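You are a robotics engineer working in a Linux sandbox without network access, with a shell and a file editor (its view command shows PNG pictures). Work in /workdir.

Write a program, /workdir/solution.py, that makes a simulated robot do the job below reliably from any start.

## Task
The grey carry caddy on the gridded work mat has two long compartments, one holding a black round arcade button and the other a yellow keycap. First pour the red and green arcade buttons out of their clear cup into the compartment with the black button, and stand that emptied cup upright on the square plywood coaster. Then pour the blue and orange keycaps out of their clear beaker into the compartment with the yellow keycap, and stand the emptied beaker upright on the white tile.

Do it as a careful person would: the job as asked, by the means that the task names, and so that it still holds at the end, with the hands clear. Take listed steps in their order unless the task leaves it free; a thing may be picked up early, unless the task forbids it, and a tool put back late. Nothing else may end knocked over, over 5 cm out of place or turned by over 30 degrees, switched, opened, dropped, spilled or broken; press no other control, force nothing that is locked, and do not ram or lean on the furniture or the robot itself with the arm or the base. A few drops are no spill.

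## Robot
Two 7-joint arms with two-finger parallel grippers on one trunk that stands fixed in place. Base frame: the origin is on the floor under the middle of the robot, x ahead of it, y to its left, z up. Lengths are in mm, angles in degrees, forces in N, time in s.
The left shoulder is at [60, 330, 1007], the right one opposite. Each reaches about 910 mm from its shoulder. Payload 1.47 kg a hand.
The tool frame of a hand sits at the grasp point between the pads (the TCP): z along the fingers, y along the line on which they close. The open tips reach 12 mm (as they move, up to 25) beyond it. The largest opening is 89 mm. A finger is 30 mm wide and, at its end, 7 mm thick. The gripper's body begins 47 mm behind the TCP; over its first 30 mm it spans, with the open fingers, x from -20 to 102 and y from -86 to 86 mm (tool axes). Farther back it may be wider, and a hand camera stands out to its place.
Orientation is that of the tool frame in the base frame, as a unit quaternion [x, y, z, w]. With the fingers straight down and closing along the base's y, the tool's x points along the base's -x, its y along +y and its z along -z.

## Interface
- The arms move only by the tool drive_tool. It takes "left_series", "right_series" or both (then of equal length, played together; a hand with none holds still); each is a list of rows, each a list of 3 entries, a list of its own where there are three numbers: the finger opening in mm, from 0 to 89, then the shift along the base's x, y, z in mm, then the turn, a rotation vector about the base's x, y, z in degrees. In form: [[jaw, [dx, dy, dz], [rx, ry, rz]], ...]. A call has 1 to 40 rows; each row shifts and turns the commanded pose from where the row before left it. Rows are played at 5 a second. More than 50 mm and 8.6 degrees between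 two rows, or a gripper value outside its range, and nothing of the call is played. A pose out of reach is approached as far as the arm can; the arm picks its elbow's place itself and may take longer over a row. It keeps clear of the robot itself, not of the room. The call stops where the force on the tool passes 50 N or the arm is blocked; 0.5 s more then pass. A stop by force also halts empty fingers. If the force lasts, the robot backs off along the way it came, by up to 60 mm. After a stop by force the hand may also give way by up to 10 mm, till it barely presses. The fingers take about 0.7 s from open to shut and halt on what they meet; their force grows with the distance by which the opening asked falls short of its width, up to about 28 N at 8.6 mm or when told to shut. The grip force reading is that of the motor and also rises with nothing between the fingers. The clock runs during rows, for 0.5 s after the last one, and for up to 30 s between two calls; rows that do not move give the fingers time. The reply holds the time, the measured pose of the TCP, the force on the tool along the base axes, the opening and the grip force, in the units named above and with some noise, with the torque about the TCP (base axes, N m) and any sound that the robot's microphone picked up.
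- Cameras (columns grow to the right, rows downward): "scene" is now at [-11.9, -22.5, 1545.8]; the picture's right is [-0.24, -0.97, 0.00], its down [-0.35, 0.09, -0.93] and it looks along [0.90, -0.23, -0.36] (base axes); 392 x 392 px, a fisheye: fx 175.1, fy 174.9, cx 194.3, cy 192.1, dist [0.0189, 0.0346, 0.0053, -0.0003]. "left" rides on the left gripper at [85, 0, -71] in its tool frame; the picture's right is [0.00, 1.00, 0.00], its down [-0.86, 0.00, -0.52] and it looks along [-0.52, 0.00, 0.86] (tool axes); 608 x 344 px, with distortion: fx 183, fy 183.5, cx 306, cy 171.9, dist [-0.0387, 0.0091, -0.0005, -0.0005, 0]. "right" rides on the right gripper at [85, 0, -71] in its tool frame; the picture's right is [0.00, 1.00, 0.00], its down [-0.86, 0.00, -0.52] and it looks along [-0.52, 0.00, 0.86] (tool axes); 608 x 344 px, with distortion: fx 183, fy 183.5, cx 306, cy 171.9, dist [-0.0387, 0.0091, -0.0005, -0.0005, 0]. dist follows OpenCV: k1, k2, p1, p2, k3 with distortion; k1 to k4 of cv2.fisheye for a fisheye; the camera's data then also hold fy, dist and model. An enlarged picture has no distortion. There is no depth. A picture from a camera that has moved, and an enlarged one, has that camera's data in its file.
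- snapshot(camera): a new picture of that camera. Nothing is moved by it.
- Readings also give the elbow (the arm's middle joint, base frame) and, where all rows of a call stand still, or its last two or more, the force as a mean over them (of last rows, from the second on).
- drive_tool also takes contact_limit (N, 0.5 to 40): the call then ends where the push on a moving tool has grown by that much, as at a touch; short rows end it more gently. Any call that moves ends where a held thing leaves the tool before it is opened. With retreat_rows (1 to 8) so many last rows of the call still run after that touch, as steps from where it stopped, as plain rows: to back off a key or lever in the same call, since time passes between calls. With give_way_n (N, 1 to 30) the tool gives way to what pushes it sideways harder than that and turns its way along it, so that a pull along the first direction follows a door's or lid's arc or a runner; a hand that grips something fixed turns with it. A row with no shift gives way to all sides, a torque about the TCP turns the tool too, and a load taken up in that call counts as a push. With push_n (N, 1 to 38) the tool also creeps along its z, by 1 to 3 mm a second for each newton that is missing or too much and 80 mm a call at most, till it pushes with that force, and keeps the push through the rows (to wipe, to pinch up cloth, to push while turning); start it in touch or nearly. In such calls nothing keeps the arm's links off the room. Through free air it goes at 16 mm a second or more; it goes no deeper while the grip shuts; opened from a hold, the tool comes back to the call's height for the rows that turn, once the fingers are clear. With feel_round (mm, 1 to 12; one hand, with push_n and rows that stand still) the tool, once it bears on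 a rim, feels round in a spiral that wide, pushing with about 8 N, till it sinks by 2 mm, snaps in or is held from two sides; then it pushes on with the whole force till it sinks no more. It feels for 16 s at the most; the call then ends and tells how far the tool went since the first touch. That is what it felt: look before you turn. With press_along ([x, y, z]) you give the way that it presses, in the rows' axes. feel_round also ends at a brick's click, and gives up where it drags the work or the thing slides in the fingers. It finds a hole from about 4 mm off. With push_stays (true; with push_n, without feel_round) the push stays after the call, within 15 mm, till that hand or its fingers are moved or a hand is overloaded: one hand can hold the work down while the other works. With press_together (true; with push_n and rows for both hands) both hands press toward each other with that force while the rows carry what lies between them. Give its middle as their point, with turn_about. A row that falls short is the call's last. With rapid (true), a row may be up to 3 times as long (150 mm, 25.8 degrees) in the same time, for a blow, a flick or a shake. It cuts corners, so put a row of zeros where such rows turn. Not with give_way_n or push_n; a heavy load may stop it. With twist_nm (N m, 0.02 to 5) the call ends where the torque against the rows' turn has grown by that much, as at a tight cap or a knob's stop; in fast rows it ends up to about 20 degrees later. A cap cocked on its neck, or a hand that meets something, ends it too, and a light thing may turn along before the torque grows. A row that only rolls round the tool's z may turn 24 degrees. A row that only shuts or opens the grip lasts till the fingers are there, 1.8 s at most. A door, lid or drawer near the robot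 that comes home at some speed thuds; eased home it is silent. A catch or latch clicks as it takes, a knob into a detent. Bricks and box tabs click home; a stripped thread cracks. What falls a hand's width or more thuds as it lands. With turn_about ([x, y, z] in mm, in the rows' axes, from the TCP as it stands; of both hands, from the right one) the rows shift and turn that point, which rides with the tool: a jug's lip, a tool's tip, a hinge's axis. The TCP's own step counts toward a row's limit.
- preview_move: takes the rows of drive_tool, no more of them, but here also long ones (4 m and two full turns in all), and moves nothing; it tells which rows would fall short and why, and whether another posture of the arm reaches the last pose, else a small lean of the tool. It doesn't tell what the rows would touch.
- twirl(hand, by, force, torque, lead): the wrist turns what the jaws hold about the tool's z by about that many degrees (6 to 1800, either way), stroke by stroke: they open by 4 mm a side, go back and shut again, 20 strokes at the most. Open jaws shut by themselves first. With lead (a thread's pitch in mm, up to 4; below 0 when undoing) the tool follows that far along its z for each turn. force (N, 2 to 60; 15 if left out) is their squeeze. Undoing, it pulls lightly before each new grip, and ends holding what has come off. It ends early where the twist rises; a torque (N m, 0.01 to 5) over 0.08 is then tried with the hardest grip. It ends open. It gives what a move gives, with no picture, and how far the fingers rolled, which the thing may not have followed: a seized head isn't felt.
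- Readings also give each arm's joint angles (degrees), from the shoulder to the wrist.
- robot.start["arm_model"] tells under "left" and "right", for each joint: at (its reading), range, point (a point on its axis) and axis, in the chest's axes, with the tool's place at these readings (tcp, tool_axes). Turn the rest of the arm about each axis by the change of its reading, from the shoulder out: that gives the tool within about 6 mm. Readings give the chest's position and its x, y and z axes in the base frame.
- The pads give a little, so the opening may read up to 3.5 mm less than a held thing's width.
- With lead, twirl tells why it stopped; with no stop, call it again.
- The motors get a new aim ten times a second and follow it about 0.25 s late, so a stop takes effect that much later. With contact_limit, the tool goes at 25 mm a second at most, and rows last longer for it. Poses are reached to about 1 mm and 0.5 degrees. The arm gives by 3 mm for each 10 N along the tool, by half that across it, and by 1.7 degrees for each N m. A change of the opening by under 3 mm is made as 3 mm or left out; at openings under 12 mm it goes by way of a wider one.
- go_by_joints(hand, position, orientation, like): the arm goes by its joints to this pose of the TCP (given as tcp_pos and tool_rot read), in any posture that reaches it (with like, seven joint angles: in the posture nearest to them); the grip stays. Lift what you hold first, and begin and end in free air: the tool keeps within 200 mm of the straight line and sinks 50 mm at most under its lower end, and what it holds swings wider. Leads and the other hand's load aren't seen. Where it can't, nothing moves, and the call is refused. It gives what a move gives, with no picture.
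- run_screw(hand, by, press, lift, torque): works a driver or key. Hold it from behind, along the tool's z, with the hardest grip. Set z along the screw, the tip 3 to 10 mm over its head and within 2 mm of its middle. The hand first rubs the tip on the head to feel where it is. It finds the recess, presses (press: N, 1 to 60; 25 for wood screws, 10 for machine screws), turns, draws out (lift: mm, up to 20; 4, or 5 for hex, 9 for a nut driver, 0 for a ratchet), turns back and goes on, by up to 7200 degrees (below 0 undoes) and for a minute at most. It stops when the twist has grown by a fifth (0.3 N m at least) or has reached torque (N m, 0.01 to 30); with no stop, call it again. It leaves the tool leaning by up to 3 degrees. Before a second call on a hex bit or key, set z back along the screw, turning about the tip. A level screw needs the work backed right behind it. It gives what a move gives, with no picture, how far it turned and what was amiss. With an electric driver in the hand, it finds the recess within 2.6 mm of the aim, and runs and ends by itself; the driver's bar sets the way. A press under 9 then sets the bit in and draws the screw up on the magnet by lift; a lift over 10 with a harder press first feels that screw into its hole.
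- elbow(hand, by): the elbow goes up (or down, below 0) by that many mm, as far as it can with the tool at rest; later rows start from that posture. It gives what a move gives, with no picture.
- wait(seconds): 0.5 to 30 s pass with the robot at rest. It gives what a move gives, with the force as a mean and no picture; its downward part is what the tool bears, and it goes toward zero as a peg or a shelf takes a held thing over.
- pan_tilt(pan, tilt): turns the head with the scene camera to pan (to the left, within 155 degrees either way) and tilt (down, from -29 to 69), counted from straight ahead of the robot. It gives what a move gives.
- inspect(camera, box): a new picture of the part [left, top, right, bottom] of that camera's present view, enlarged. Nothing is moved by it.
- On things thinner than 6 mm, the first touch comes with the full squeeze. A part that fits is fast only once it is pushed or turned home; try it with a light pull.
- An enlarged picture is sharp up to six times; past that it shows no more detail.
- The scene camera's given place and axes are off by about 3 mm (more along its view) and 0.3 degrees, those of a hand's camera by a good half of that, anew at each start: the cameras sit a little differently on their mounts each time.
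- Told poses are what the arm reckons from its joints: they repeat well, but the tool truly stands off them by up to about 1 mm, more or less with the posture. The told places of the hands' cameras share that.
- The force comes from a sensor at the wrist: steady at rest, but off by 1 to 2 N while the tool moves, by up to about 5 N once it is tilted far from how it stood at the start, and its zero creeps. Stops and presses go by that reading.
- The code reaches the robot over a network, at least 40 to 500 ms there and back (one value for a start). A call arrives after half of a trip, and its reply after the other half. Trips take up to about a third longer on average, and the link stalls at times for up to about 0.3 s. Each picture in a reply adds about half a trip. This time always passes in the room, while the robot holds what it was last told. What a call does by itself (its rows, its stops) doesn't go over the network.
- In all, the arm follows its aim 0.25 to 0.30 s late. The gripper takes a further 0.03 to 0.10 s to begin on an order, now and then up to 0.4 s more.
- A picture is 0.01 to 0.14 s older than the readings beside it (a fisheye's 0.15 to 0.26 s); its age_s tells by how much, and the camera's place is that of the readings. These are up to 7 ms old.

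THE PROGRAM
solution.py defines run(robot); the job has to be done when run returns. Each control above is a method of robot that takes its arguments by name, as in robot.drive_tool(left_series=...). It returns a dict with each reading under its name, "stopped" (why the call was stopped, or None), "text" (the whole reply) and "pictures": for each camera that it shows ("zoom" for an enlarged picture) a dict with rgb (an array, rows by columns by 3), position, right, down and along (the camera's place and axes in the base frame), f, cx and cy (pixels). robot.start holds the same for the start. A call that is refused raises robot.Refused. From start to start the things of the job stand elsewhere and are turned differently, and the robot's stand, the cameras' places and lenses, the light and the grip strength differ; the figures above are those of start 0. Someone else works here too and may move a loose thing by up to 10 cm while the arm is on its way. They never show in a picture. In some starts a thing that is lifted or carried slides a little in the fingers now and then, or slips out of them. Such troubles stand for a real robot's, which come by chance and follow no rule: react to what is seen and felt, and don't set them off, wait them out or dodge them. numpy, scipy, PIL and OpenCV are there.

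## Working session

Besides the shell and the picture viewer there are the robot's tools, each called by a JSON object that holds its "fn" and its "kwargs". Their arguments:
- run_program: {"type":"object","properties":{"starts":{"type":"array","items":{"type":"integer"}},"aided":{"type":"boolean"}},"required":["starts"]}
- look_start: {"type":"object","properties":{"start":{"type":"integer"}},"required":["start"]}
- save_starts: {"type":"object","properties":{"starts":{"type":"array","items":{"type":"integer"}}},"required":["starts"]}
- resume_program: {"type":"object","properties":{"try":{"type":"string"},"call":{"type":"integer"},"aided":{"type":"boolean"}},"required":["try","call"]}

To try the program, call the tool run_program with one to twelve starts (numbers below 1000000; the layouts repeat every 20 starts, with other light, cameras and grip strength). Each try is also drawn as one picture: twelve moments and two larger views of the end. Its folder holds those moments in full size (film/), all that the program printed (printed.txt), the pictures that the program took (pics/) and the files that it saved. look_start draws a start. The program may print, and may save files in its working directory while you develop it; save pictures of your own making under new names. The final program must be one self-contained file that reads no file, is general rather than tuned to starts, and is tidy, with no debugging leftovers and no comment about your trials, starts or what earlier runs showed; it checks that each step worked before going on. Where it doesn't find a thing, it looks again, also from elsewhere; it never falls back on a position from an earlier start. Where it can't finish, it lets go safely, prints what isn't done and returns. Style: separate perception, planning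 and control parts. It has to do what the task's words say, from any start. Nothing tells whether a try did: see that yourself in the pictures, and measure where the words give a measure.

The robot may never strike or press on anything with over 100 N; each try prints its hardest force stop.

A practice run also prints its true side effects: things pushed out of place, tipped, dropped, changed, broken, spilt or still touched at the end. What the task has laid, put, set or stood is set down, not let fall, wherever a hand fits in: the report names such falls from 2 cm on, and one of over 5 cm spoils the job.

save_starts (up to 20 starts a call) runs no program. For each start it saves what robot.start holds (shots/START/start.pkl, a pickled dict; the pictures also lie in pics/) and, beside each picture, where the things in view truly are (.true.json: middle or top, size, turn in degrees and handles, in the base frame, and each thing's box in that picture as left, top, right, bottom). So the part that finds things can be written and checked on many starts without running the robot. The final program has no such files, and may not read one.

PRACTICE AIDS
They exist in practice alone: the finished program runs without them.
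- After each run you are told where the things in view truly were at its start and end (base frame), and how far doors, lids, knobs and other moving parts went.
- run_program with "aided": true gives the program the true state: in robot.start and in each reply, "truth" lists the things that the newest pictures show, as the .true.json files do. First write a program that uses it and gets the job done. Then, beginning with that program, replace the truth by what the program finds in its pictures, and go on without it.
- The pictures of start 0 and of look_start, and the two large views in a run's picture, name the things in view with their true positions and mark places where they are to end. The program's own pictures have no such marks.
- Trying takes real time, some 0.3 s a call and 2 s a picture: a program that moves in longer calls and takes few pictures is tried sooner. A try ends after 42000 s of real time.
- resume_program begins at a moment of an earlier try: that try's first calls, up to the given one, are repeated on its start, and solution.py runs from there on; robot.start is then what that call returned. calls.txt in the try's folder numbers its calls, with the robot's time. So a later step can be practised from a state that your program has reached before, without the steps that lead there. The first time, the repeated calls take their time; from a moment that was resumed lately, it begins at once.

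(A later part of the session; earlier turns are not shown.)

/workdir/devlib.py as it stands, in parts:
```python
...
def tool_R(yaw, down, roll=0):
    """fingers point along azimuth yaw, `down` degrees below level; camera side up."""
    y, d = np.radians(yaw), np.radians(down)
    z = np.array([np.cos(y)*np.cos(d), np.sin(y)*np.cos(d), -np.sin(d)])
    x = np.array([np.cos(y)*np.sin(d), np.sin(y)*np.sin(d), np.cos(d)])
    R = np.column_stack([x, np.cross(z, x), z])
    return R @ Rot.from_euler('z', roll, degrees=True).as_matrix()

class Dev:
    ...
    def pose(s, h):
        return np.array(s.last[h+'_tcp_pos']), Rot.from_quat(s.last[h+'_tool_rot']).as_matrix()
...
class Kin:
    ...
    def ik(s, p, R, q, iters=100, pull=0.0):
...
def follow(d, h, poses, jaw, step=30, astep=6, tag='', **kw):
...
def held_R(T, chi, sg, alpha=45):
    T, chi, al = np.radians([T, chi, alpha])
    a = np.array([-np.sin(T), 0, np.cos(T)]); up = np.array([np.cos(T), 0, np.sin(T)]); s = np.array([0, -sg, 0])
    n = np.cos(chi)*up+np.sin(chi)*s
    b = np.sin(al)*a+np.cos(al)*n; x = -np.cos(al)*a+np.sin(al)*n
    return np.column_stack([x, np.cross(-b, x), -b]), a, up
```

View /workdir/view/a.png

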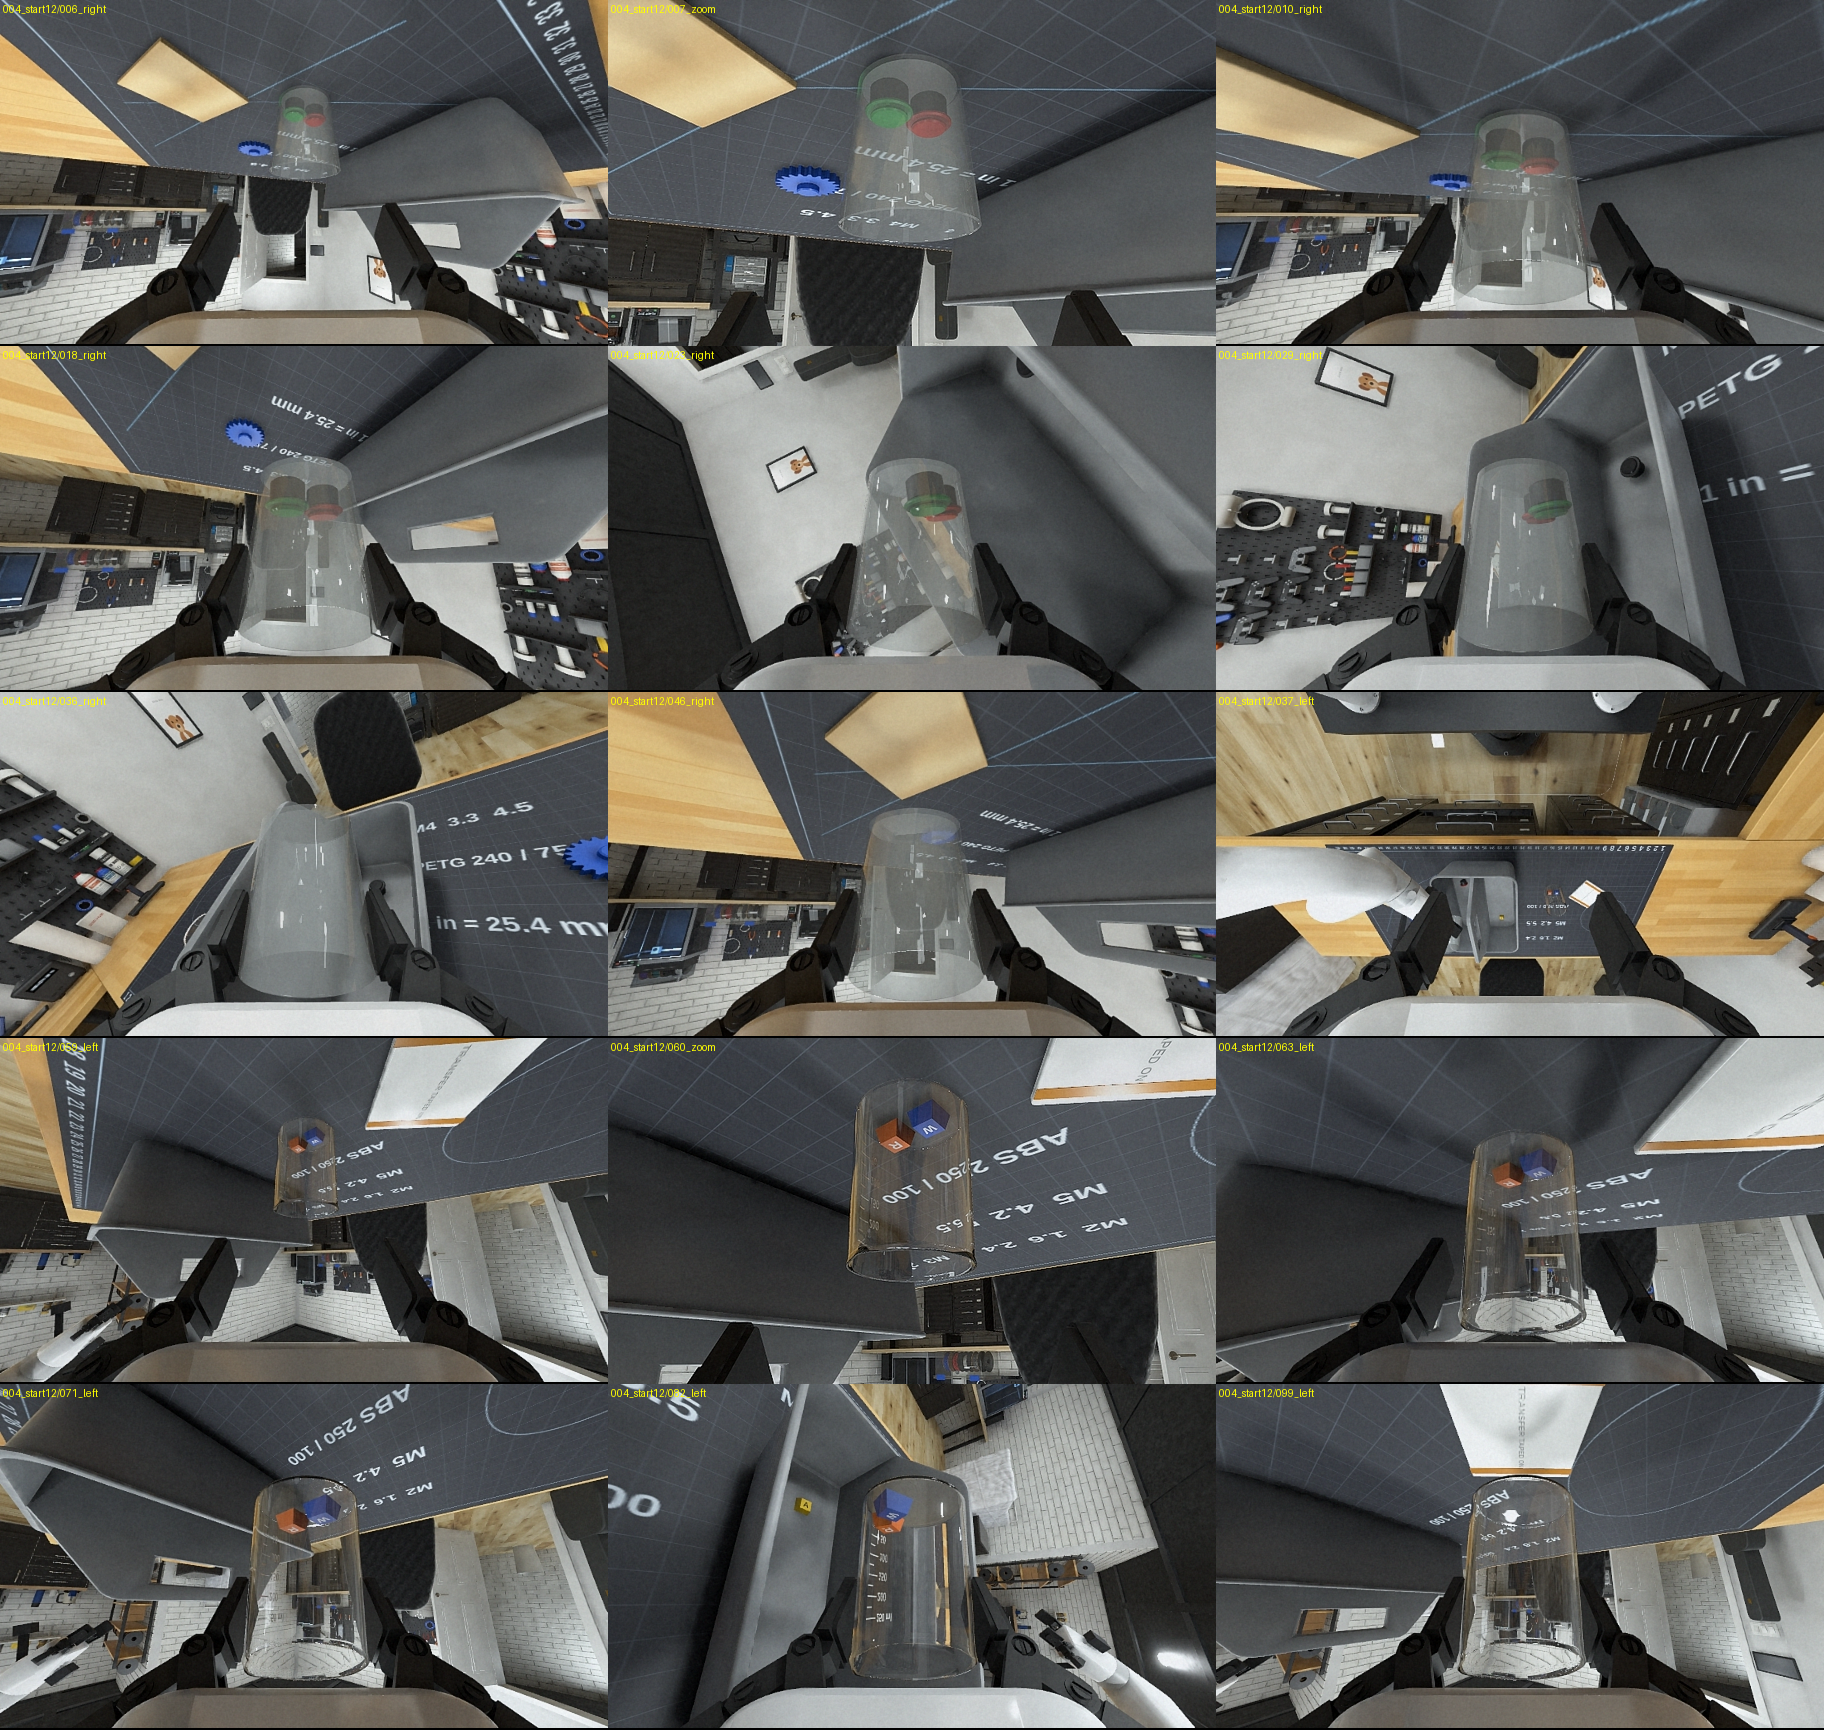

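```bash
cd /workdir; cat > solution.py <<'EOF'
import sys; sys.path.insert(0,'/workdir')
from devlib import *
import devlib
NAMES=('empty measuring cup','lab beaker','plywood coaster','transfer tile','carry caddy','printed gear')
def run(robot):
    d = Dev(robot); st = robot.start
    known={}; S={'hold':None}
    def note(r, tag, h):
        for t in r['truth']:
            if t['name'] in NAMES:
                c=np.array(t['centre'])
                if S['hold']==t['name']:
                    p,R=d.pose(h); loc=R.T@(c-p)
                    if 'loc' not in S or np.linalg.norm(loc-S['loc'])>2.5: print('   INHAND',tag,loc.round(),c,t['tilt']); S['loc']=loc
                elif t['name'] in known and np.linalg.norm(known[t['name']]['centre']-c)>2: print('   MOVED',tag,t['name'],known[t['name']]['centre'],c,t['yaw'],t['tilt'])
                known[t['name']]=t
    def go(h,poses,jaw,step=30,astep=6,tag='',**kw):
        r=follow(d,h,poses,jaw,step,astep,tag=tag,**kw); note(r,tag,h)
        if r['stopped'] and tag!='touch':
            print('   STOP',r['stopped']); robot.wait(seconds=1); r=robot.snapshot(camera=h); robot.snapshot(camera='scene'); print(r['truth']); raise StopIteration
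        return r
    def look(h,tag):
        r=robot.snapshot(camera=h); note(r,'look '+tag,h); return r
    note(st,'start','right')
    cs = [t['top'] for t in st['truth'] if t['name']=='caddy']; cc = np.mean(cs,0)
    try:
      for h, name, pad, H, rad in (('right','empty measuring cup','plywood coaster',85,37),('left','lab beaker','transfer tile',95,35.5)):
        sg = 1 if h=='right' else -1
        K = Kin(st,h)
        def grasp(c,z,off=28):
            az = np.degrees(np.arctan2(sg*(c[1]+sg*330), c[0]-60))+off
            R = tool_R(sg*az,45,180); return np.r_[c[:2],z]-6*R[:,2],R
        p,R = grasp(np.array(known[name]['centre']),813+H-25)
        ready = p-110*R[:,2]+[0,0,180]
        Rr = tool_R(np.degrees(np.arctan2(R[1,2],R[0,2])),75,180)
        q,ok = K.ik(ready,Rr,np.radians([-20,10,20,120,60,30,75]),pull=0.1)
        d.last = robot.go_by_joints(hand=h, position=ready.tolist(), orientation=Rot.from_matrix(Rr).as_quat().tolist(), like=np.degrees(q).tolist())
        note(d.last,'ready',h); look(h,'ready')
        for k in range(4):
            c=np.array(known[name]['centre']); p,R=grasp(c,813+H-25)
            go(h,[(p-110*R[:,2],R)],89,tag='pre'); look(h,'pre')
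            if np.linalg.norm(c-known[name]['centre'])>2: continue
            go(h,[(p,R)],89,20,tag='in')
            if np.linalg.norm(c-known[name]['centre'])<=2: break
            go(h,[(p-110*R[:,2],R)],89,tag='out')
        go(h,[(p,R)],50,tag='grip'); S['hold']=name; S.pop('loc',None)
        go(h,[(p+[0,0,40],R)],50,15,tag='lift')
        go(h,[(np.r_[p[:2],1030],R)],50,tag='lift'); look(h,'lift')
        lip = np.array([cc[0]-50, cc[1]-sg*72]); seq=[]
        for T,chi,z in ((0,135,1080),(30,115,1050),(60,90,1020),(80,70,1005),(90,60,1000),(100,50,1000),(110,42,1000),(125,35,1003)):
            Rp,a,up = held_R(T,chi,sg)
            G = np.r_[lip-(25*a-rad*up)[:2], z]
            seq.append((G-6*Rp[:,2],Rp))
            r=go(h,[seq[-1]],50,30,4,tag=f'T{T}')
        look(h,'poured')
        go(h,seq[::-1],50,tag='back')
        for k in range(3):
            t = known[pad]; c=np.array(t['centre']); p,R=grasp(c,t['foot_top_z'][1]+H-25,35)
            go(h,([(np.r_[p[:2],1050],R)] if k==0 else [])+[(p+[0,0,50],R)],50,tag='over'); look(h,'over')
            if np.linalg.norm(c-known[pad]['centre'])<=2: break
        go(h,[(p+[0,0,20],R)],50,15,tag='down')
        go(h,[(p-[0,0,6],R)],50,2,tag='touch',contact_limit=3)
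        go(h,[d.pose(h)],89,tag='open'); S['hold']=None
        go(h,[(p-100*R[:,2],R),(p-100*R[:,2]+[0,0,150],Rr)],89,tag='away'); look(h,'away')
    except StopIteration: pass
EOF
sed -i "s/extra = \[l for l in r\['text'\].split('\\\\n') if not l.startswith(('left_','right_','chest','head','time_s'))\]/extra = [l for l in r['text'].split('\\\\n') if not l.startswith(('left_','right_','chest','head','time_s','stopped')) and 'joints allow' not in l]/" devlib.py; grep -n "extra =" devlib.py
```

```text
92:    extra = [l for l in r['text'].split('\n') if not l.startswith(('left_','right_','chest','head','time_s','stopped')) and 'joints allow' not in l]
```

{"fn": "run_program", "kwargs": {"starts": [0,1,2,3,4,5], "aided": true}}

```text
start 0: the program ran to its end; ended at 116 s after 52 calls; force stops 0; side effects: none; picture: runs/005_start0/film.png
truly, at the start (base frame, mm): empty measuring cup middle [766.0, -330.0, 856.0], turned -90.0 degrees; caddy top [811.0, -109.0, 817.0], turned 0.0 degrees; arcade button middle [766.0, -317.0, 827.0], turned -90.0 degrees; arcade button middle [766.0, -343.0, 827.0], turned -90.0 degrees; plywood coaster middle [645.0, -347.0, 815.0], turned -156.0 degrees; lab beaker middle [779.0, 210.0, 860.0], turned 0.0 degrees; caddy top [811.0, 8.0, 817.0], turned 0.0 degrees; transfer tile middle [727.0, 345.0, 816.0], turned 161.0 degrees
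truly, at the end (base frame, mm): empty measuring cup middle [644.0, -347.0, 861.0], turned -85.0 degrees; caddy top [811.0, -109.0, 817.0], turned 0.0 degrees; plywood coaster middle [645.0, -347.0, 815.0], turned -156.0 degrees; lab beaker middle [727.0, 344.0, 867.0], turned 3.0 degrees; caddy top [811.0, 8.0, 817.0], turned 0.0 degrees; transfer tile middle [727.0, 345.0, 816.0], turned 161.0 degrees
truly, parts that move: wide cabinet first drawer slides from 0 (shut) to 317 (open) mm: 0 at the start, 0 to 0 on the way, 0 at the end; middle cabinet first drawer slides from 0 (shut) to 383 (open) mm: 0 at the start, 0 to 0 on the way, 0 at the end; middle cabinet second drawer slides from 0 (shut) to 383 (open) mm: -0 at the start, -0 to -0 on the way, -0 at the end
] 0
lift left [ 776.  213. 1030.] err [-0.  -0.3 -0.1] 0.3 None [-2.2, 25.9, 9.5, 88.9, 37.5, 31.5, 120.7] open 69.7 28.0 F [-0.6, -0.6, -2.0] t 75.2 []
T0 left [ 794.   24. 1084.] err [ 0.1 -0.2  0.1] 0.3 None [16.2, 39.4, 5.0, 60.7, 23.2, 40.6, 141.7] open 69.7 28.5 F [-0.8, 0.0, -1.4] t 78.5 []
T30 left [ 801.   25. 1053.] err [-0.2 -0.1  0.3] 0.2 None [-3.5, 41.0, 35.4, 78.3, 35.3, 12.4, 84.7] open 69.7 28.2 F [-1.0, -0.8, -2.3] t 81.2 []
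T60 left [ 797.   26. 1022.] err [-0.5 -0.2  0.1] 0.7 None [-19.0, 53.7, 59.5, 84.0, 24.5, 2.7, 38.9] open 69.7 27.9 F [-1.2, -0.5, -1.6] t 84.2 []
T80 left [ 788.   25. 1007.] err [0.1 0.9 0.4] 0.2 None [-20.0, 54.4, 59.7, 89.7, 12.4, -5.8, 22.5] open 69.7 27.9 F [-0.7, -0.3, -2.1] t 86.5 []
T90 left [ 782.   25. 1002.] err [0.  0.2 0.5] 0.3 None [-18.1, 52.6, 56.3, 93.3, 7.3, -13.4, 16.5] open 69.7 28.3 F [-0.3, -0.5, -2.1] t 88.3 []
   INHAND T90 [18. -1. 21.] [ 810.   24. 1001.] 90
T100 left [ 775.   25. 1002.] err [ 0.1  0.  -0.8] 0.2 None [-12.8, 48.8, 48.9, 96.5, 5.7, -22.0, 11.8] open 69.7 28.5 F [-1.1, -0.9, -2.3] t 90.1 []
T110 left [ 767.   24. 1002.] err [ 0.2 -0.1  0.4] 0.3 None [-5.7, 46.8, 41.2, 98.6, 6.9, -32.8, 6.2] open 69.7 27.8 F [-1.1, -0.5, -3.0] t 91.9 ['heard: thud, thud']
T125 left [ 756.   24. 1003.] err [-0.4 -0.3 -0.1] 0.2 None [0.2, 50.9, 35.8, 98.7, 2.9, -50.6, -0.7] open 69.7 27.8 F [-1.4, -0.7, -3.3] t 93.8 []
back left [ 794.   24. 1084.] err [0.1 0.  0.6] 0.2 None [16.4, 39.7, 4.5, 60.2, 23.4, 41.2, 141.5] open 69.7 28.2 F [-0.7, -0.1, -1.3] t 101.7 []
   INHAND back [15. -1. 21.] [ 796.   21. 1059.] 0
over left [723. 347. 944.] err [ 0.6 -0.2 -0.1] 0.4 None [-12.3, 21.9, 7.1, 105.3, 59.6, 29.2, 92.0] open 69.7 27.7 F [-0.4, -0.5, -1.5] t 105.8 []
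down left [723. 347. 914.] err [-0.1  0.3 -0.5] 0.3 None [-12.8, 24.7, 8.1, 105.6, 62.6, 27.2, 88.0] open 69.7 27.8 F [-0.8, -0.4, -1.8] t 107.8 []
touch left [723. 347. 888.] err [ 0.7 -0.1  5.5] 0.2 stopped in row 13 (left hand): the force on the tool changed by as much as was asked; the commanded pose now lies on the row's line, as far along as the tool got [-15.1, 26.9, 11.1, 105.6, 64.2, 25.1, 85.1] open 69.7 28.2 F [-0.6, -0.5, -0.4] t 111.3 []
open left [724. 347. 894.] err [-0.9  0.3  0.2] 0.1 None [-15.1, 26.7, 11.1, 105.9, 64.3, 25.1, 84.9] open 88.8 0.1 F [-0.9, -0.4, -0.6] t 112.7 []
away left [ 665.  387. 1115.] err [-0.1 -0.1 -0.1] 0.3 None [-10.2, 18.6, 1.1, 72.3, 10.5, 78.8, 132.4] open 88.8 0.1 F [-0.3, 0.0, 0.4] t 115.7 []

start 1: the program ran to its end; ended at 118 s after 52 calls; force stops 0; side effects: none; picture: runs/005_start1/film.png
truly, at the start (base frame, mm): empty measuring cup middle [617.0, -330.0, 856.0], turned -90.0 degrees; caddy top [662.0, -109.0, 817.0], turned 0.0 degrees; arcade button middle [617.0, -317.0, 827.0], turned -90.0 degrees; arcade button middle [617.0, -343.0, 827.0], turned -90.0 degrees; plywood coaster middle [582.0, -444.0, 815.0], turned 79.0 degrees; lab beaker middle [630.0, 210.0, 860.0], turned 0.0 degrees; caddy top [662.0, 8.0, 817.0], turned 0.0 degrees; transfer tile middle [521.0, 352.0, 816.0], turned 137.0 degrees
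truly, at the end (base frame, mm): empty measuring cup middle [589.0, -442.0, 861.0], turned -101.0 degrees; caddy top [662.0, -109.0, 817.0], turned 0.0 degrees; plywood coaster middle [582.0, -444.0, 815.0], turned 79.0 degrees; lab beaker middle [522.0, 351.0, 867.0], turned 12.0 degrees; caddy top [662.0, 8.0, 817.0], turned 0.0 degrees; transfer tile middle [521.0, 352.0, 816.0], turned 137.0 degrees; printed gear middle [787.0, -350.0, 821.0], turned -90.0 degrees
truly, parts that move: wide cabinet first drawer slides from 0 (shut) to 317 (open) mm: 0 at the start, 0 to 0 on the way, 0 at the end; middle cabinet first drawer slides from 0 (shut) to 383 (open) mm: 0 at the start, 0 to 0 on the way, 0 at the end; middle cabinet second drawer slides from 0 (shut) to 383 (open) mm: -0 at the start, -0 to -0 on the way, -0 at the end
83.0] open 69.1 27.5 F [0.0, -0.5, -1.4] t 75.4 []
   INHAND lift [15. -2. 23.] [629. 209. 899.] 0
lift left [ 627.  213. 1030.] err [-0.3  0.4  0.3] 0.3 None [11.6, -1.5, -3.9, 122.8, 51.5, 28.7, 108.0] open 69.1 28.3 F [0.2, -0.2, -1.6] t 77.1 []
T0 left [ 644.   24. 1084.] err [ 0.3 -0.3  0.2] 0.4 None [22.2, 8.6, 3.9, 105.9, 30.9, 25.1, 137.8] open 69.1 27.0 F [0.2, 0.6, -1.1] t 80.1 []
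T30 left [ 652.   25. 1053.] err [ 0.7 -0.4 -0.1] 0.4 None [9.6, 11.5, 19.5, 109.0, 90.8, 14.2, 46.6] open 69.1 27.5 F [0.3, -0.1, -1.5] t 82.9 []
T60 left [ 648.   26. 1022.] err [-0.2  0.3 -0.6] 0.3 None [9.2, 13.0, 16.6, 111.5, 115.4, 23.0, -17.8] open 69.1 27.7 F [0.2, 0.1, -1.4] t 85.8 []
T80 left [ 639.   25. 1007.] err [0. 0. 1.] 0.3 None [13.6, 12.6, 13.5, 112.8, 125.9, 20.0, -54.2] open 69.1 28.3 F [0.7, 0.2, -0.8] t 88.2 []
T90 left [ 633.   25. 1002.] err [-0.2 -0.9  0.3] 0.4 None [18.2, 12.2, 10.1, 113.0, 138.5, 17.1, -78.7] open 69.1 28.2 F [-0.2, 0.0, -0.9] t 90.0 []
T100 left [ 626.   25. 1002.] err [-0.3  1.2 -0.3] 0.4 None [24.7, 10.9, 3.6, 114.5, 158.2, 17.4, -109.3] open 69.1 27.7 F [0.2, -0.1, -1.4] t 91.7 []
T110 left [ 618.   24. 1002.] err [ 0.3 -1.1  0.3] 0.6 None [54.5, 10.5, -26.2, 118.8, 175.7, 24.1, -130.8] open 69.1 27.9 F [-0.2, 0.1, -1.3] t 93.6 ['heard: thud, thud']
T125 left [ 607.   24. 1003.] err [-0.2 -0.6  0.6] 0.4 None [111.7, 74.6, -88.5, 126.7, 174.9, 37.9, -73.5] open 69.1 27.9 F [0.1, 0.0, -1.0] t 95.8 []
back left [ 644.   24. 1084.] err [ 0.4  0.8 -1.2] 0.2 None [91.0, 31.1, -81.4, 101.5, 72.3, 47.1, 116.7] open 68.3 28.4 F [0.1, 0.3, -1.6] t 103.6 []
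over left [517. 354. 944.] err [-0.5 -0.6 -0. ] 0.3 None [117.5, 21.9, -132.2, 145.9, 81.8, 45.8, 74.6] open 68.3 27.9 F [0.4, 0.0, -0.5] t 107.8 []
down left [517. 354. 914.] err [0.6 0.3 0.2] 0.3 None [115.8, 16.5, -128.2, 146.6, 86.1, 40.6, 68.8] open 68.3 27.4 F [0.3, 0.3, -0.8] t 109.6 []
touch left [517. 354. 888.] err [0.4 0.1 6.1] 0.4 stopped in row 13 (left hand): the force on the tool changed by as much as was asked; the commanded pose now lies on the row's line, as far along as the tool got [114.3, 12.2, -125.4, 146.7, 89.0, 37.0, 64.2] open 68.3 27.7 F [0.2, -0.2, 0.7] t 113.2 []
open left [518. 354. 894.] err [0. 0. 0.] 0.2 None [114.3, 12.2, -125.4, 146.7, 88.9, 37.0, 64.3] open 88.8 0.1 F [0.4, -0.1, 0.2] t 114.7 []
away left [ 458.  392. 1115.] err [-0.   0.3  0.3] 0.3 None [105.7, 32.4, -138.4, 115.1, 35.6, 87.0, 102.2] open 88.8 0.0 F [0.2, 0.1, 0.0] t 117.7 []

start 2: the program ran to its end; ended at 98 s after 52 calls; force stops 0; side effects: none; picture: runs/005_start2/film.png
truly, at the start (base frame, mm): empty measuring cup middle [655.0, -469.0, 856.0], turned -90.0 degrees; caddy top [700.0, -248.0, 817.0], turned 0.0 degrees; arcade button middle [655.0, -456.0, 827.0], turned -90.0 degrees; arcade button middle [655.0, -482.0, 827.0], turned -90.0 degrees; plywood coaster middle [520.0, -633.0, 815.0], turned -49.0 degrees; lab beaker middle [668.0, 71.0, 860.0], turned 0.0 degrees; caddy top [700.0, -131.0, 817.0], turned 0.0 degrees; transfer tile middle [529.0, 51.0, 816.0], turned -98.0 degrees
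truly, at the end (base frame, mm): empty measuring cup middle [519.0, -633.0, 861.0], turned -95.0 degrees; caddy top [700.0, -248.0, 817.0], turned 0.0 degrees; plywood coaster middle [520.0, -633.0, 815.0], turned -49.0 degrees; lab beaker middle [528.0, 50.0, 867.0], turned -21.0 degrees; caddy top [700.0, -131.0, 817.0], turned 0.0 degrees; transfer tile middle [529.0, 51.0, 816.0], turned -98.0 degrees; carry caddy middle [700.0, -189.0, 918.0], turned 0.0 degrees
truly, parts that move: end cabinet first drawer slides from 0 (shut) to 383 (open) mm: 0 at the start, 0 to 0 on the way, 0 at the end; wide cabinet first drawer slides from 0 (shut) to 317 (open) mm: 0 at the start, 0 to 0 on the way, 0 at the end; middle cabinet first drawer slides from 0 (shut) to 383 (open) mm: 0 at the start, 0 to 0 on the way, 0 at the end
.3 None [2.3, 22.1, 21.1, 110.3, 56.5, 17.2, 97.7] open 69.3 19.7 F [1.1, 0.5, -0.6] t 61.6 []
   INHAND lift [16. -1. 21.] [666.  71. 900.] 0
lift left [ 665.   74. 1030.] err [-0.  -0.2 -0.6] 0.4 None [5.5, 13.2, 14.9, 106.3, 43.6, 28.5, 114.8] open 69.3 20.3 F [0.9, 0.7, -0.6] t 63.0 []
T0 left [ 682. -114. 1084.] err [0.7 1.  0.6] 0.2 None [32.7, 29.2, 2.3, 78.4, 13.2, 28.6, 160.0] open 68.0 20.3 F [0.8, 0.6, -0.4] t 65.0 []
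T30 left [ 690. -114. 1053.] err [-0.4 -0.4 -0.7] 0.4 None [9.7, 33.5, 33.2, 93.7, 15.7, -3.8, 114.5] open 68.0 19.7 F [0.8, 0.7, -0.8] t 67.4 []
T60 left [ 686. -113. 1022.] err [ 0.5  0.3 -0.2] 0.5 None [-1.4, 43.2, 44.1, 98.5, -9.3, -17.6, 89.1] open 68.0 20.5 F [0.9, 1.0, -0.5] t 70.0 []
T80 left [ 677. -114. 1007.] err [-0.2 -0.9  0.2] 0.2 None [9.6, 38.3, 28.7, 100.7, -13.2, -21.8, 74.5] open 68.0 19.8 F [0.9, 0.7, -0.6] t 72.4 []
T90 left [ 671. -114. 1002.] err [0.  0.5 0.5] 0.3 None [22.1, 35.4, 14.7, 103.0, -7.2, -26.4, 64.0] open 68.0 20.0 F [1.4, 0.4, -0.9] t 73.8 []
T100 left [ 664. -114. 1002.] err [ 0.3  0.4 -0.2] 0.4 None [39.8, 34.4, -3.3, 104.8, 3.0, -30.0, 53.1] open 68.0 20.1 F [1.0, 1.1, -0.1] t 75.2 []
T110 left [ 656. -115. 1002.] err [ 0.  -0.1  0.4] 0.4 None [52.2, 37.4, -14.2, 105.4, 14.4, -36.7, 40.2] open 68.0 19.9 F [0.8, 1.0, -0.1] t 76.6 []
T125 left [ 645. -115. 1003.] err [ 0.5  0.6 -0.5] 0.4 None [62.1, 45.4, -22.1, 103.0, 27.5, -49.1, 27.3] open 68.0 20.5 F [1.0, 1.2, -0.2] t 78.2 ['heard: thud']
back left [ 682. -114. 1084.] err [-1.6 -0.7  0.5] 0.3 None [33.3, 29.0, 1.8, 78.4, 13.0, 28.8, 160.8] open 68.0 20.2 F [0.4, 0.4, -1.0] t 85.2 []
over left [527.  55. 944.] err [0.5 0.1 0.7] 0.3 None [14.1, 1.2, 10.9, 130.8, 70.2, 29.3, 80.7] open 68.0 20.0 F [0.5, 0.5, -0.6] t 89.0 []
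down left [527.  55. 914.] err [0.1 1.  0.7] 0.4 None [14.3, 4.7, 11.3, 131.1, 75.6, 27.2, 74.9] open 68.0 20.4 F [0.7, 0.6, -0.8] t 90.3 []
touch left [527.  55. 888.] err [ 0.2 -0.5  6.9] 0.2 stopped in row 13 (left hand): the force on the tool changed by as much as was asked; the commanded pose now lies on the row's line, as far along as the tool got [14.3, 7.4, 11.7, 130.7, 79.4, 26.3, 70.1] open 68.0 19.6 F [0.5, 0.6, 0.6] t 93.5 []
open left [528.  54. 895.] err [-0.3 -1.  -1.1] 0.1 None [14.4, 7.6, 11.8, 130.7, 79.8, 26.2, 69.9] open 88.4 0.1 F [0.7, 0.6, 0.2] t 95.2 []
away left [ 498.  119. 1115.] err [-0.   0.8  1.1] 0.5 None [-0.2, -10.1, 20.2, 106.8, 12.2, 69.7, 145.9] open 88.4 0.0 F [0.1, 0.6, 0.1] t 98.0 []

start 3: the program ran to its end; ended at 98 s after 52 calls; force stops 0; side effects: none; picture: runs/005_start3/film.png
truly, at the start (base frame, mm): empty measuring cup middle [653.0, -230.0, 856.0], turned -90.0 degrees; caddy top [698.0, -9.0, 817.0], turned 0.0 degrees; arcade button middle [653.0, -217.0, 827.0], turned -90.0 degrees; arcade button middle [653.0, -243.0, 827.0], turned -90.0 degrees; plywood coaster middle [531.0, -299.0, 815.0], turned -72.0 degrees; lab beaker middle [666.0, 310.0, 860.0], turned 0.0 degrees; caddy top [698.0, 108.0, 817.0], turned 0.0 degrees; transfer tile middle [588.0, 446.0, 816.0], turned 132.0 degrees
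truly, at the end (base frame, mm): empty measuring cup middle [531.0, -299.0, 861.0], turned -85.0 degrees; caddy top [698.0, -9.0, 817.0], turned 0.0 degrees; plywood coaster middle [531.0, -299.0, 815.0], turned -72.0 degrees; lab beaker middle [588.0, 444.0, 867.0], turned 5.0 degrees; caddy top [698.0, 108.0, 817.0], turned 0.0 degrees; transfer tile middle [588.0, 446.0, 816.0], turned 132.0 degrees
truly, parts that move: wide cabinet first drawer slides from 0 (shut) to 317 (open) mm: 0 at the start, 0 to 0 on the way, 0 at the end; middle cabinet first drawer slides from 0 (shut) to 383 (open) mm: 0 at the start, 0 to 0 on the way, 0 at the end; middle cabinet second drawer slides from 0 (shut) to 383 (open) mm: -0 at the start, -0 to -0 on the way, -0 at the end
0.4, 75.1, 22.6, 84.6] open 70.5 27.6 F [0.1, 0.1, -1.3] t 62.1 []
   INHAND lift [16. -1. 23.] [666. 309. 899.] 1
lift left [ 662.  312. 1030.] err [-0.1 -0.   0. ] 0.3 None [7.4, 3.0, -9.8, 117.8, 52.0, 29.3, 107.8] open 70.5 27.6 F [0.1, 0.0, -0.7] t 63.5 []
T0 left [ 680.  124. 1084.] err [ 1.1  0.7 -0.2] 0.3 None [16.1, 9.3, -2.3, 102.9, 41.1, 34.2, 121.6] open 70.5 28.0 F [0.1, -0.2, -0.9] t 65.6 []
T30 left [ 688.  125. 1053.] err [-0.9 -0.5 -0.4] 0.5 None [8.5, 10.4, 5.7, 109.7, 86.4, 27.7, 45.8] open 70.5 28.4 F [-0.3, -0.1, -1.0] t 68.2 []
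T60 left [ 684.  126. 1022.] err [ 0.1 -0.2  0.4] 0.4 None [6.0, 12.9, 5.5, 112.3, 102.7, 35.3, -9.5] open 70.5 28.0 F [-0.3, 0.3, -0.7] t 70.9 []
T80 left [ 675.  125. 1007.] err [0.2 0.4 0.1] 0.5 None [8.1, 11.9, 5.2, 114.9, 109.5, 31.0, -43.8] open 70.5 27.7 F [0.3, -0.1, -1.1] t 73.1 []
T90 left [ 669.  125. 1002.] err [-0.5 -0.3  0.1] 0.4 None [10.1, 10.8, 4.9, 116.7, 118.5, 27.6, -64.3] open 70.5 27.1 F [-0.1, -0.2, -1.1] t 74.5 []
T100 left [ 662.  125. 1002.] err [-0.   0.3 -0.1] 0.2 None [13.2, 9.5, 3.5, 118.2, 134.5, 24.4, -91.0] open 70.5 28.0 F [-0.6, 0.2, -0.9] t 76.0 []
T110 left [ 654.  124. 1002.] err [0.7 0.4 0.6] 0.1 None [16.5, 8.1, 0.8, 121.3, 153.8, 27.0, -118.8] open 70.5 28.0 F [-0.2, 0.0, -0.8] t 77.4 ['heard: thud, thud']
T125 left [ 643.  124. 1003.] err [-0.3 -1.  -0. ] 0.3 None [18.9, 6.7, -1.0, 130.2, 171.0, 43.6, -145.7] open 70.5 28.0 F [-0.1, 0.0, -0.9] t 79.0 []
back left [ 680.  124. 1084.] err [-0.4 -0.1  0.3] 0.2 None [15.1, 9.0, -1.1, 103.1, 40.8, 34.1, 121.6] open 70.5 28.1 F [-0.3, -0.3, -1.5] t 86.0 []
over left [584. 448. 944.] err [ 0.4  0.1 -0.9] 0.4 None [0.3, 0.6, -18.7, 131.7, 70.6, 30.0, 80.4] open 70.5 27.6 F [0.0, -0.3, -1.0] t 89.8 []
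down left [584. 448. 914.] err [-1.2 -0.5 -0.2] 0.2 None [0.2, 3.9, -18.3, 132.2, 77.9, 29.1, 73.4] open 70.5 27.3 F [-0.4, -0.1, -0.7] t 90.9 []
touch left [584. 448. 888.] err [ 0.6 -0.2  6.9] 0.2 stopped in row 13 (left hand): the force on the tool changed by as much as was asked; the commanded pose now lies on the row's line, as far along as the tool got [-0.1, 6.8, -18.0, 131.6, 82.6, 29.3, 68.8] open 70.5 27.8 F [-0.1, -0.2, 0.5] t 94.0 []
open left [585. 447. 895.] err [0.1 0.  0. ] 0.0 None [-0.1, 6.8, -18.0, 131.6, 82.6, 29.3, 68.8] open 88.4 0.0 F [-0.1, 0.0, 0.3] t 95.0 []
away left [ 519.  475. 1115.] err [-0.9  0.1  0.3] 0.4 None [-12.3, -7.3, -9.9, 103.7, 10.9, 74.4, 125.3] open 88.4 0.1 F [0.3, -0.1, -0.1] t 97.8 []

start 4: the program ran to its end; ended at 101 s after 52 calls; force stops 0; side effects: none; picture: runs/005_start4/film.png
truly, at the start (base frame, mm): empty measuring cup middle [655.0, -208.0, 856.0], turned -90.0 degrees; caddy top [700.0, 13.0, 817.0], turned 0.0 degrees; arcade button middle [655.0, -195.0, 827.0], turned -90.0 degrees; arcade button middle [655.0, -221.0, 827.0], turned -90.0 degrees; plywood coaster middle [625.0, -366.0, 815.0], turned -109.0 degrees; lab beaker middle [668.0, 332.0, 860.0], turned 0.0 degrees; caddy top [700.0, 130.0, 817.0], turned 0.0 degrees; transfer tile middle [639.0, 482.0, 816.0], turned 151.0 degrees
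truly, at the end (base frame, mm): empty measuring cup middle [625.0, -365.0, 861.0], turned -98.0 degrees; caddy top [700.0, 13.0, 817.0], turned 0.0 degrees; plywood coaster middle [625.0, -366.0, 815.0], turned -109.0 degrees; lab beaker middle [640.0, 480.0, 867.0], turned 7.0 degrees; caddy top [700.0, 130.0, 817.0], turned 0.0 degrees; transfer tile middle [639.0, 482.0, 816.0], turned 151.0 degrees; printed gear middle [825.0, -228.0, 821.0], turned -90.0 degrees
truly, parts that move: wide cabinet first drawer slides from 0 (shut) to 317 (open) mm: 0 at the start, 0 to 0 on the way, 0 at the end; middle cabinet first drawer slides from 0 (shut) to 383 (open) mm: 0 at the start, 0 to 0 on the way, 0 at the end; middle cabinet second drawer slides from 0 (shut) to 383 (open) mm: -0 at the start, -0 to -0 on the way, -0 at the end
.0, 120.3, 76.0, 22.9, 83.7] open 70.4 27.9 F [0.3, -0.4, -0.7] t 63.6 []
   INHAND lift [16. -1. 23.] [667. 331. 898.] 0
lift left [ 664.  334. 1030.] err [ 0.5 -0.2  0.9] 0.1 None [5.9, 3.2, -10.3, 117.6, 52.2, 29.0, 108.0] open 70.4 28.1 F [0.3, -0.1, -0.7] t 65.1 []
T0 left [ 682.  146. 1084.] err [-0.1 -0.3  0.3] 0.5 None [14.4, 8.6, -2.8, 103.3, 41.5, 35.8, 119.6] open 70.4 27.7 F [0.3, -0.3, -0.4] t 67.4 []
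T30 left [ 690.  147. 1053.] err [-0.1  0.2 -0.4] 0.3 None [7.1, 10.0, 4.0, 110.1, 85.3, 30.4, 45.9] open 70.4 27.9 F [0.7, -0.4, -0.7] t 70.0 []
T60 left [ 686.  148. 1022.] err [-0.2 -0.3 -0.3] 0.5 None [4.3, 12.6, 4.0, 112.8, 100.1, 38.1, -8.3] open 70.4 27.4 F [0.6, -0.4, -0.8] t 72.7 []
T80 left [ 677.  147. 1007.] err [ 0.1 -0.6  0.4] 0.6 None [6.2, 11.5, 4.0, 115.7, 106.6, 34.1, -42.7] open 70.4 27.3 F [0.7, -0.4, -0.8] t 75.0 []
T90 left [ 671.  147. 1002.] err [-1.3  0.  -0.4] 0.4 None [8.2, 10.0, 4.1, 118.0, 116.8, 29.5, -63.7] open 70.4 27.6 F [0.7, -0.4, -0.5] t 76.5 []
T100 left [ 664.  147. 1002.] err [0.4 0.8 0.7] 0.4 None [10.7, 8.6, 3.3, 119.5, 130.5, 26.5, -88.0] open 70.4 27.7 F [0.6, -0.4, -0.5] t 77.9 []
T110 left [ 656.  146. 1002.] err [0.2 0.5 0.2] 0.4 None [13.5, 7.2, 1.3, 122.5, 149.3, 28.0, -116.0] open 70.4 28.1 F [0.7, -0.7, -0.3] t 79.4 ['heard: thud, thud']
T125 left [ 645.  146. 1003.] err [-0.4 -0.8 -0.8] 0.3 None [15.4, 6.0, -0.3, 131.2, 166.8, 44.1, -142.9] open 70.4 28.0 F [0.7, -0.7, -0.8] t 81.1 []
back left [ 682.  146. 1084.] err [ 0.  -0.6 -0.2] 0.3 None [13.1, 8.7, -1.6, 103.3, 42.2, 35.7, 118.5] open 70.0 27.6 F [0.5, -0.4, -0.7] t 88.1 []
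over left [635. 483. 944.] err [-0.5 -0.1  1.5] 0.2 None [-6.0, 10.3, -14.9, 119.9, 69.7, 32.0, 83.9] open 70.0 28.0 F [1.0, -0.5, -0.6] t 92.0 []
down left [635. 483. 914.] err [-0.  -0.3 -0.2] 0.2 None [-6.7, 13.8, -13.9, 120.1, 75.9, 31.1, 77.5] open 70.0 28.1 F [0.6, -0.2, -0.6] t 93.5 []
touch left [635. 483. 888.] err [0.6 0.  6.5] 0.1 stopped in row 12 (left hand): the force on the tool changed by as much as was asked; the commanded pose now lies on the row's line, as far along as the tool got [-7.3, 16.1, -13.2, 119.8, 79.7, 30.7, 73.5] open 70.0 28.0 F [0.6, -0.4, 0.6] t 96.5 []
open left [636. 484. 895.] err [0. 0. 0.] 0.0 None [-7.3, 16.1, -13.2, 119.8, 79.7, 30.6, 73.5] open 88.3 0.1 F [0.3, -0.2, 0.3] t 97.8 []
away left [ 569.  508. 1115.] err [-0.4 -0.6  0.4] 0.5 None [-9.8, 4.1, -15.0, 91.2, 13.0, 75.6, 125.4] open 88.3 0.2 F [0.4, 0.1, 0.5] t 100.6 []

start 5: the program ran to its end; ended at 98 s after 52 calls; force stops 0; side effects: none; picture: runs/005_start5/film.png
truly, at the start (base frame, mm): empty measuring cup middle [575.0, -280.0, 856.0], turned -90.0 degrees; caddy top [620.0, -59.0, 817.0], turned 0.0 degrees; arcade button middle [575.0, -267.0, 827.0], turned -90.0 degrees; arcade button middle [575.0, -293.0, 827.0], turned -90.0 degrees; plywood coaster middle [450.0, -276.0, 815.0], turned -75.0 degrees; lab beaker middle [588.0, 260.0, 860.0], turned 0.0 degrees; caddy top [620.0, 58.0, 817.0], turned 0.0 degrees; transfer tile middle [518.0, 381.0, 816.0], turned -120.0 degrees
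truly, at the end (base frame, mm): empty measuring cup middle [450.0, -275.0, 861.0], turned -83.0 degrees; caddy top [620.0, -59.0, 817.0], turned 0.0 degrees; plywood coaster middle [450.0, -276.0, 815.0], turned -75.0 degrees; lab beaker middle [519.0, 380.0, 867.0], turned 16.0 degrees; caddy top [620.0, 58.0, 817.0], turned 0.0 degrees; transfer tile middle [518.0, 381.0, 816.0], turned -120.0 degrees
truly, parts that move: wide cabinet first drawer slides from 0 (shut) to 317 (open) mm: 0 at the start, 0 to 0 on the way, 0 at the end; middle cabinet first drawer slides from 0 (shut) to 383 (open) mm: 0 at the start, 0 to 0 on the way, 0 at the end; middle cabinet second drawer slides from 0 (shut) to 383 (open) mm: -0 at the start, -0 to -0 on the way, -0 at the end
1, 0.2] t 61.3 []
   INHAND lift [15. -1. 22.] [587. 259. 901.] 1
lift left [ 585.  262. 1030.] err [0.5 0.6 0.4] 0.3 None [-7.2, -10.8, 9.4, 132.2, 55.7, 30.1, 104.6] open 69.6 21.2 F [-0.2, 1.1, 0.3] t 62.7 []
T0 left [ 602.   74. 1084.] err [ 0.2 -0.8  0.1] 0.3 None [-0.4, -2.3, 23.0, 117.6, 37.9, 26.7, 129.4] open 68.4 21.0 F [-0.6, 1.0, 0.1] t 65.0 []
T30 left [ 610.   75. 1053.] err [ 0.8 -0.  -0.7] 0.2 None [2.5, 0.2, 21.0, 121.4, 95.5, 20.2, 42.5] open 68.4 21.1 F [-0.7, 0.7, 0.3] t 67.4 []
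T60 left [ 606.   76. 1022.] err [-0.3 -0.3  0.5] 0.1 None [1.3, 2.3, 19.0, 124.6, 114.1, 29.4, -16.8] open 68.4 20.8 F [-0.6, 0.7, 0.4] t 70.1 []
T80 left [ 597.   75. 1007.] err [-0.9 -0.4  0.3] 0.3 None [2.8, 1.8, 19.3, 126.6, 124.1, 26.3, -53.3] open 68.0 20.7 F [-0.5, 0.8, 0.7] t 72.4 []
T90 left [ 591.   75. 1002.] err [ 0.2 -0.1  0.2] 0.2 None [4.2, 1.4, 19.7, 126.9, 135.0, 22.5, -76.1] open 68.0 21.1 F [-0.7, 0.8, 0.4] t 73.8 []
T100 left [ 584.   75. 1002.] err [-0.3  0.2 -0. ] 0.1 None [5.3, 0.0, 19.9, 128.2, 153.3, 21.2, -105.1] open 68.0 20.7 F [-0.6, 1.1, 0.4] t 75.2 []
T110 left [ 576.   74. 1002.] err [ 0.  -0.2 -0.4] 0.2 None [5.4, -1.3, 20.4, 132.0, 172.4, 26.5, -133.2] open 68.0 20.4 F [-0.6, 1.1, 0.3] t 76.7 []
T125 left [ 565.   74. 1003.] err [ 0.6  1.1 -0. ] 0.3 None [-60.4, -70.3, 88.4, 140.9, 175.5, 44.5, -78.5] open 68.0 21.0 F [-0.7, 0.8, 0.3] t 78.8 ['heard: thud, thud']
back left [ 602.   74. 1084.] err [-0.7 -0.4  0.3] 0.3 None [-69.1, -25.3, 79.8, 114.4, 69.5, 45.2, 112.4] open 68.0 20.8 F [-0.6, 0.8, 0.2] t 85.7 []
over left [514. 383. 944.] err [-0.4 -0.5  0.7] 0.6 None [-61.7, -20.3, 43.7, 146.0, 80.4, 44.3, 74.8] open 68.0 21.2 F [-0.4, 1.2, 0.2] t 89.4 []
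down left [514. 383. 914.] err [-0.1  0.2 -0.5] 0.5 None [-61.2, -14.9, 45.9, 147.0, 85.3, 38.0, 68.9] open 68.0 20.7 F [-0.6, 1.3, 0.3] t 90.7 []
touch left [514. 383. 888.] err [0.6 0.6 7.6] 0.2 stopped in row 12 (left hand): the force on the tool changed by as much as was asked; the commanded pose now lies on the row's line, as far along as the tool got [-61.2, -10.4, 46.5, 146.7, 87.2, 35.5, 64.6] open 68.0 21.1 F [-0.6, 1.3, 1.5] t 93.6 []
open left [515. 384. 896.] err [0. 0. 0.] 0.1 None [-61.2, -10.4, 46.5, 146.7, 87.2, 35.5, 64.6] open 88.4 0.1 F [-0.5, 1.0, 1.3] t 94.8 []
   INHAND open [17. -1. 24.] [519. 380. 867.] 0
away left [ 452.  417. 1115.] err [-1.1 -0.1 -0.4] 0.4 None [-71.4, -30.7, 37.8, 116.2, 32.6, 84.5, 105.8] open 88.4 0.0 F [-0.2, 1.0, 0.7] t 97.4 []
```

```bash
cd /workdir; for s in 0 1 2 3 4 5; do echo == $s; grep -E 'MOVED|INHAND|STOP' runs/005_start$s/printed.txt; grep -E '^(T110|T125|grip) right' runs/005_start$s/printed.txt | cut -d']' -f3- | cut -c1-130; done
```

```text
== 0
   INHAND lift [11.  1. 18.] [ 766. -328.  896.] 1
   INHAND T80 [ 8.  0. 18.] [ 806. -120. 1002.] 80
   INHAND T125 [10. -2. 18.] [ 772. -120. 1011.] 125
   INHAND back [11. -0. 19.] [ 799. -122. 1063.] 0
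   INHAND lift [16. -0. 21.] [778. 210. 901.] 0
   INHAND T90 [18. -1. 21.] [ 810.   24. 1001.] 90
   INHAND back [15. -1. 21.] [ 796.   21. 1059.] 0
 0.2 None [-14.1, 34.4, 15.2, 99.1, 59.6, 16.0, 94.0] open 73.9 28.5 F [0.2, -0.5, 1.0] t 13.9 []
 0.5 None [-36.4, 65.5, 79.6, 106.0, 23.9, -34.0, -42.8] open 73.9 28.3 F [0.6, 0.0, -0.2] t 34.1 []
 0.6 None [-36.0, 75.9, 80.4, 110.4, 3.4, -47.8, -47.1] open 73.9 27.7 F [0.6, -0.2, -0.1] t 36.2 []
== 1
   INHAND lift [13. -1. 17.] [ 616. -332.  895.] 1
   INHAND T60 [10. -0. 18.] [ 666. -121. 1012.] 60
   INHAND T125 [ 7. -1. 19.] [ 625. -119. 1009.] 127
   INHAND back [ 3.  0. 19.] [ 654. -117. 1068.] 2
   MOVED grip lab beaker [630.0, 210.0, 860.0] [629. 208. 861.] 0.0 0
   INHAND lift [15. -2. 23.] [629. 209. 899.] 0
 0.4 None [-8.7, 10.7, 7.1, 129.1, 90.0, 19.8, 67.1] open 74.8 27.9 F [0.7, -0.2, 1.3] t 13.8 []
 0.2 None [3.2, 2.0, 15.3, 128.6, 157.0, 27.3, -122.1] open 73.2 28.4 F [0.0, -0.2, 0.2] t 33.9 ['heard: thud']
 0.6 None [4.1, 0.9, 15.2, 137.6, 173.6, 45.2, -147.9] open 72.4 27.6 F [-0.1, -0.7, 0.0] t 35.8 []
== 2
   INHAND lift [13. -0. 19.] [ 654. -469.  894.] 1
   INHAND T60 [11.  1. 12.] [ 699. -265. 1013.] 58
   INHAND T80 [ 7. -0. 10.] [ 689. -263. 1004.] 78
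   INHAND open [ 9.  0. 13.] [ 519. -633.  861.] 0
   INHAND lift [16. -1. 21.] [666.  71. 900.] 0
 0.4 None [-21.0, 18.9, 6.9, 118.6, 84.6, 18.6, 72.2] open 73.5 19.8 F [0.6, -1.4, 1.4] t 11.6 []
 0.2 None [-12.8, 4.2, 12.5, 128.0, 127.8, 36.9, -102.8] open 72.9 19.4 F [-1.6, -1.5, -0.8] t 28.0 ['heard: thud']
 0.1 None [-12.5, 3.1, 11.6, 135.6, 146.5, 49.1, -131.0] open 72.9 19.5 F [-1.6, -2.0, -1.0] t 29.6 []
== 3
   INHAND lift [12. -1. 17.] [ 653. -232.  897.] 1
   INHAND T80 [13.  2. 18.] [ 696.  -24. 1000.] 79
   INHAND back [ 7. -2. 14.] [ 687.  -24. 1069.] 2
   INHAND lift [16. -1. 23.] [666. 309. 899.] 1
 0.2 None [11.2, 17.5, -3.6, 120.4, 87.1, 21.4, 71.6] open 73.1 27.9 F [0.1, 0.3, 0.1] t 11.8 []
 0.1 None [32.4, 14.7, -5.6, 111.5, 172.8, 21.9, -132.0] open 73.1 28.1 F [0.2, 0.1, 0.3] t 28.4 ['heard: thud, thud']
 0.1 None [104.5, 72.3, -86.3, 120.9, 175.3, 38.8, -76.3] open 73.1 27.8 F [0.1, -0.2, -0.2] t 30.1 []
== 4
   INHAND lift [12. -1. 18.] [ 655. -209.  895.] 1
   INHAND lift [16. -1. 23.] [667. 331. 898.] 0
 0.4 None [11.1, 18.2, -1.3, 119.4, 87.5, 20.9, 71.3] open 73.2 28.1 F [1.1, -0.3, 2.4] t 11.3 []
 0.2 None [44.2, 17.5, -16.2, 108.5, 175.3, 20.8, -130.3] open 73.2 27.7 F [0.0, 0.0, 0.1] t 28.7 ['heard: thud, thud']
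 0.3 None [104.2, 75.0, -86.4, 117.1, 174.9, 35.6, -73.3] open 73.2 27.7 F [0.0, -0.1, 0.0] t 30.5 []
== 5
   INHAND lift [12. -0. 18.] [ 574. -281.  895.] 0
   INHAND lift [15. -1. 22.] [587. 259. 901.] 1
   INHAND open [17. -1. 24.] [519. 380. 867.] 0
 0.1 None [-4.3, 4.5, 7.9, 136.6, 94.9, 20.3, 62.1] open 74.0 20.8 F [0.2, 0.2, 0.6] t 11.1 []
 0.4 None [4.7, -1.7, 20.9, 132.4, 171.2, 26.5, -132.3] open 73.6 21.4 F [0.4, -0.2, 0.3] t 27.9 ['heard: thud, thud']
 0.5 None [-60.2, -68.6, 88.2, 140.7, 175.1, 43.5, -79.6] open 73.6 20.0 F [0.3, -0.3, 0.1] t 30.1 []
```

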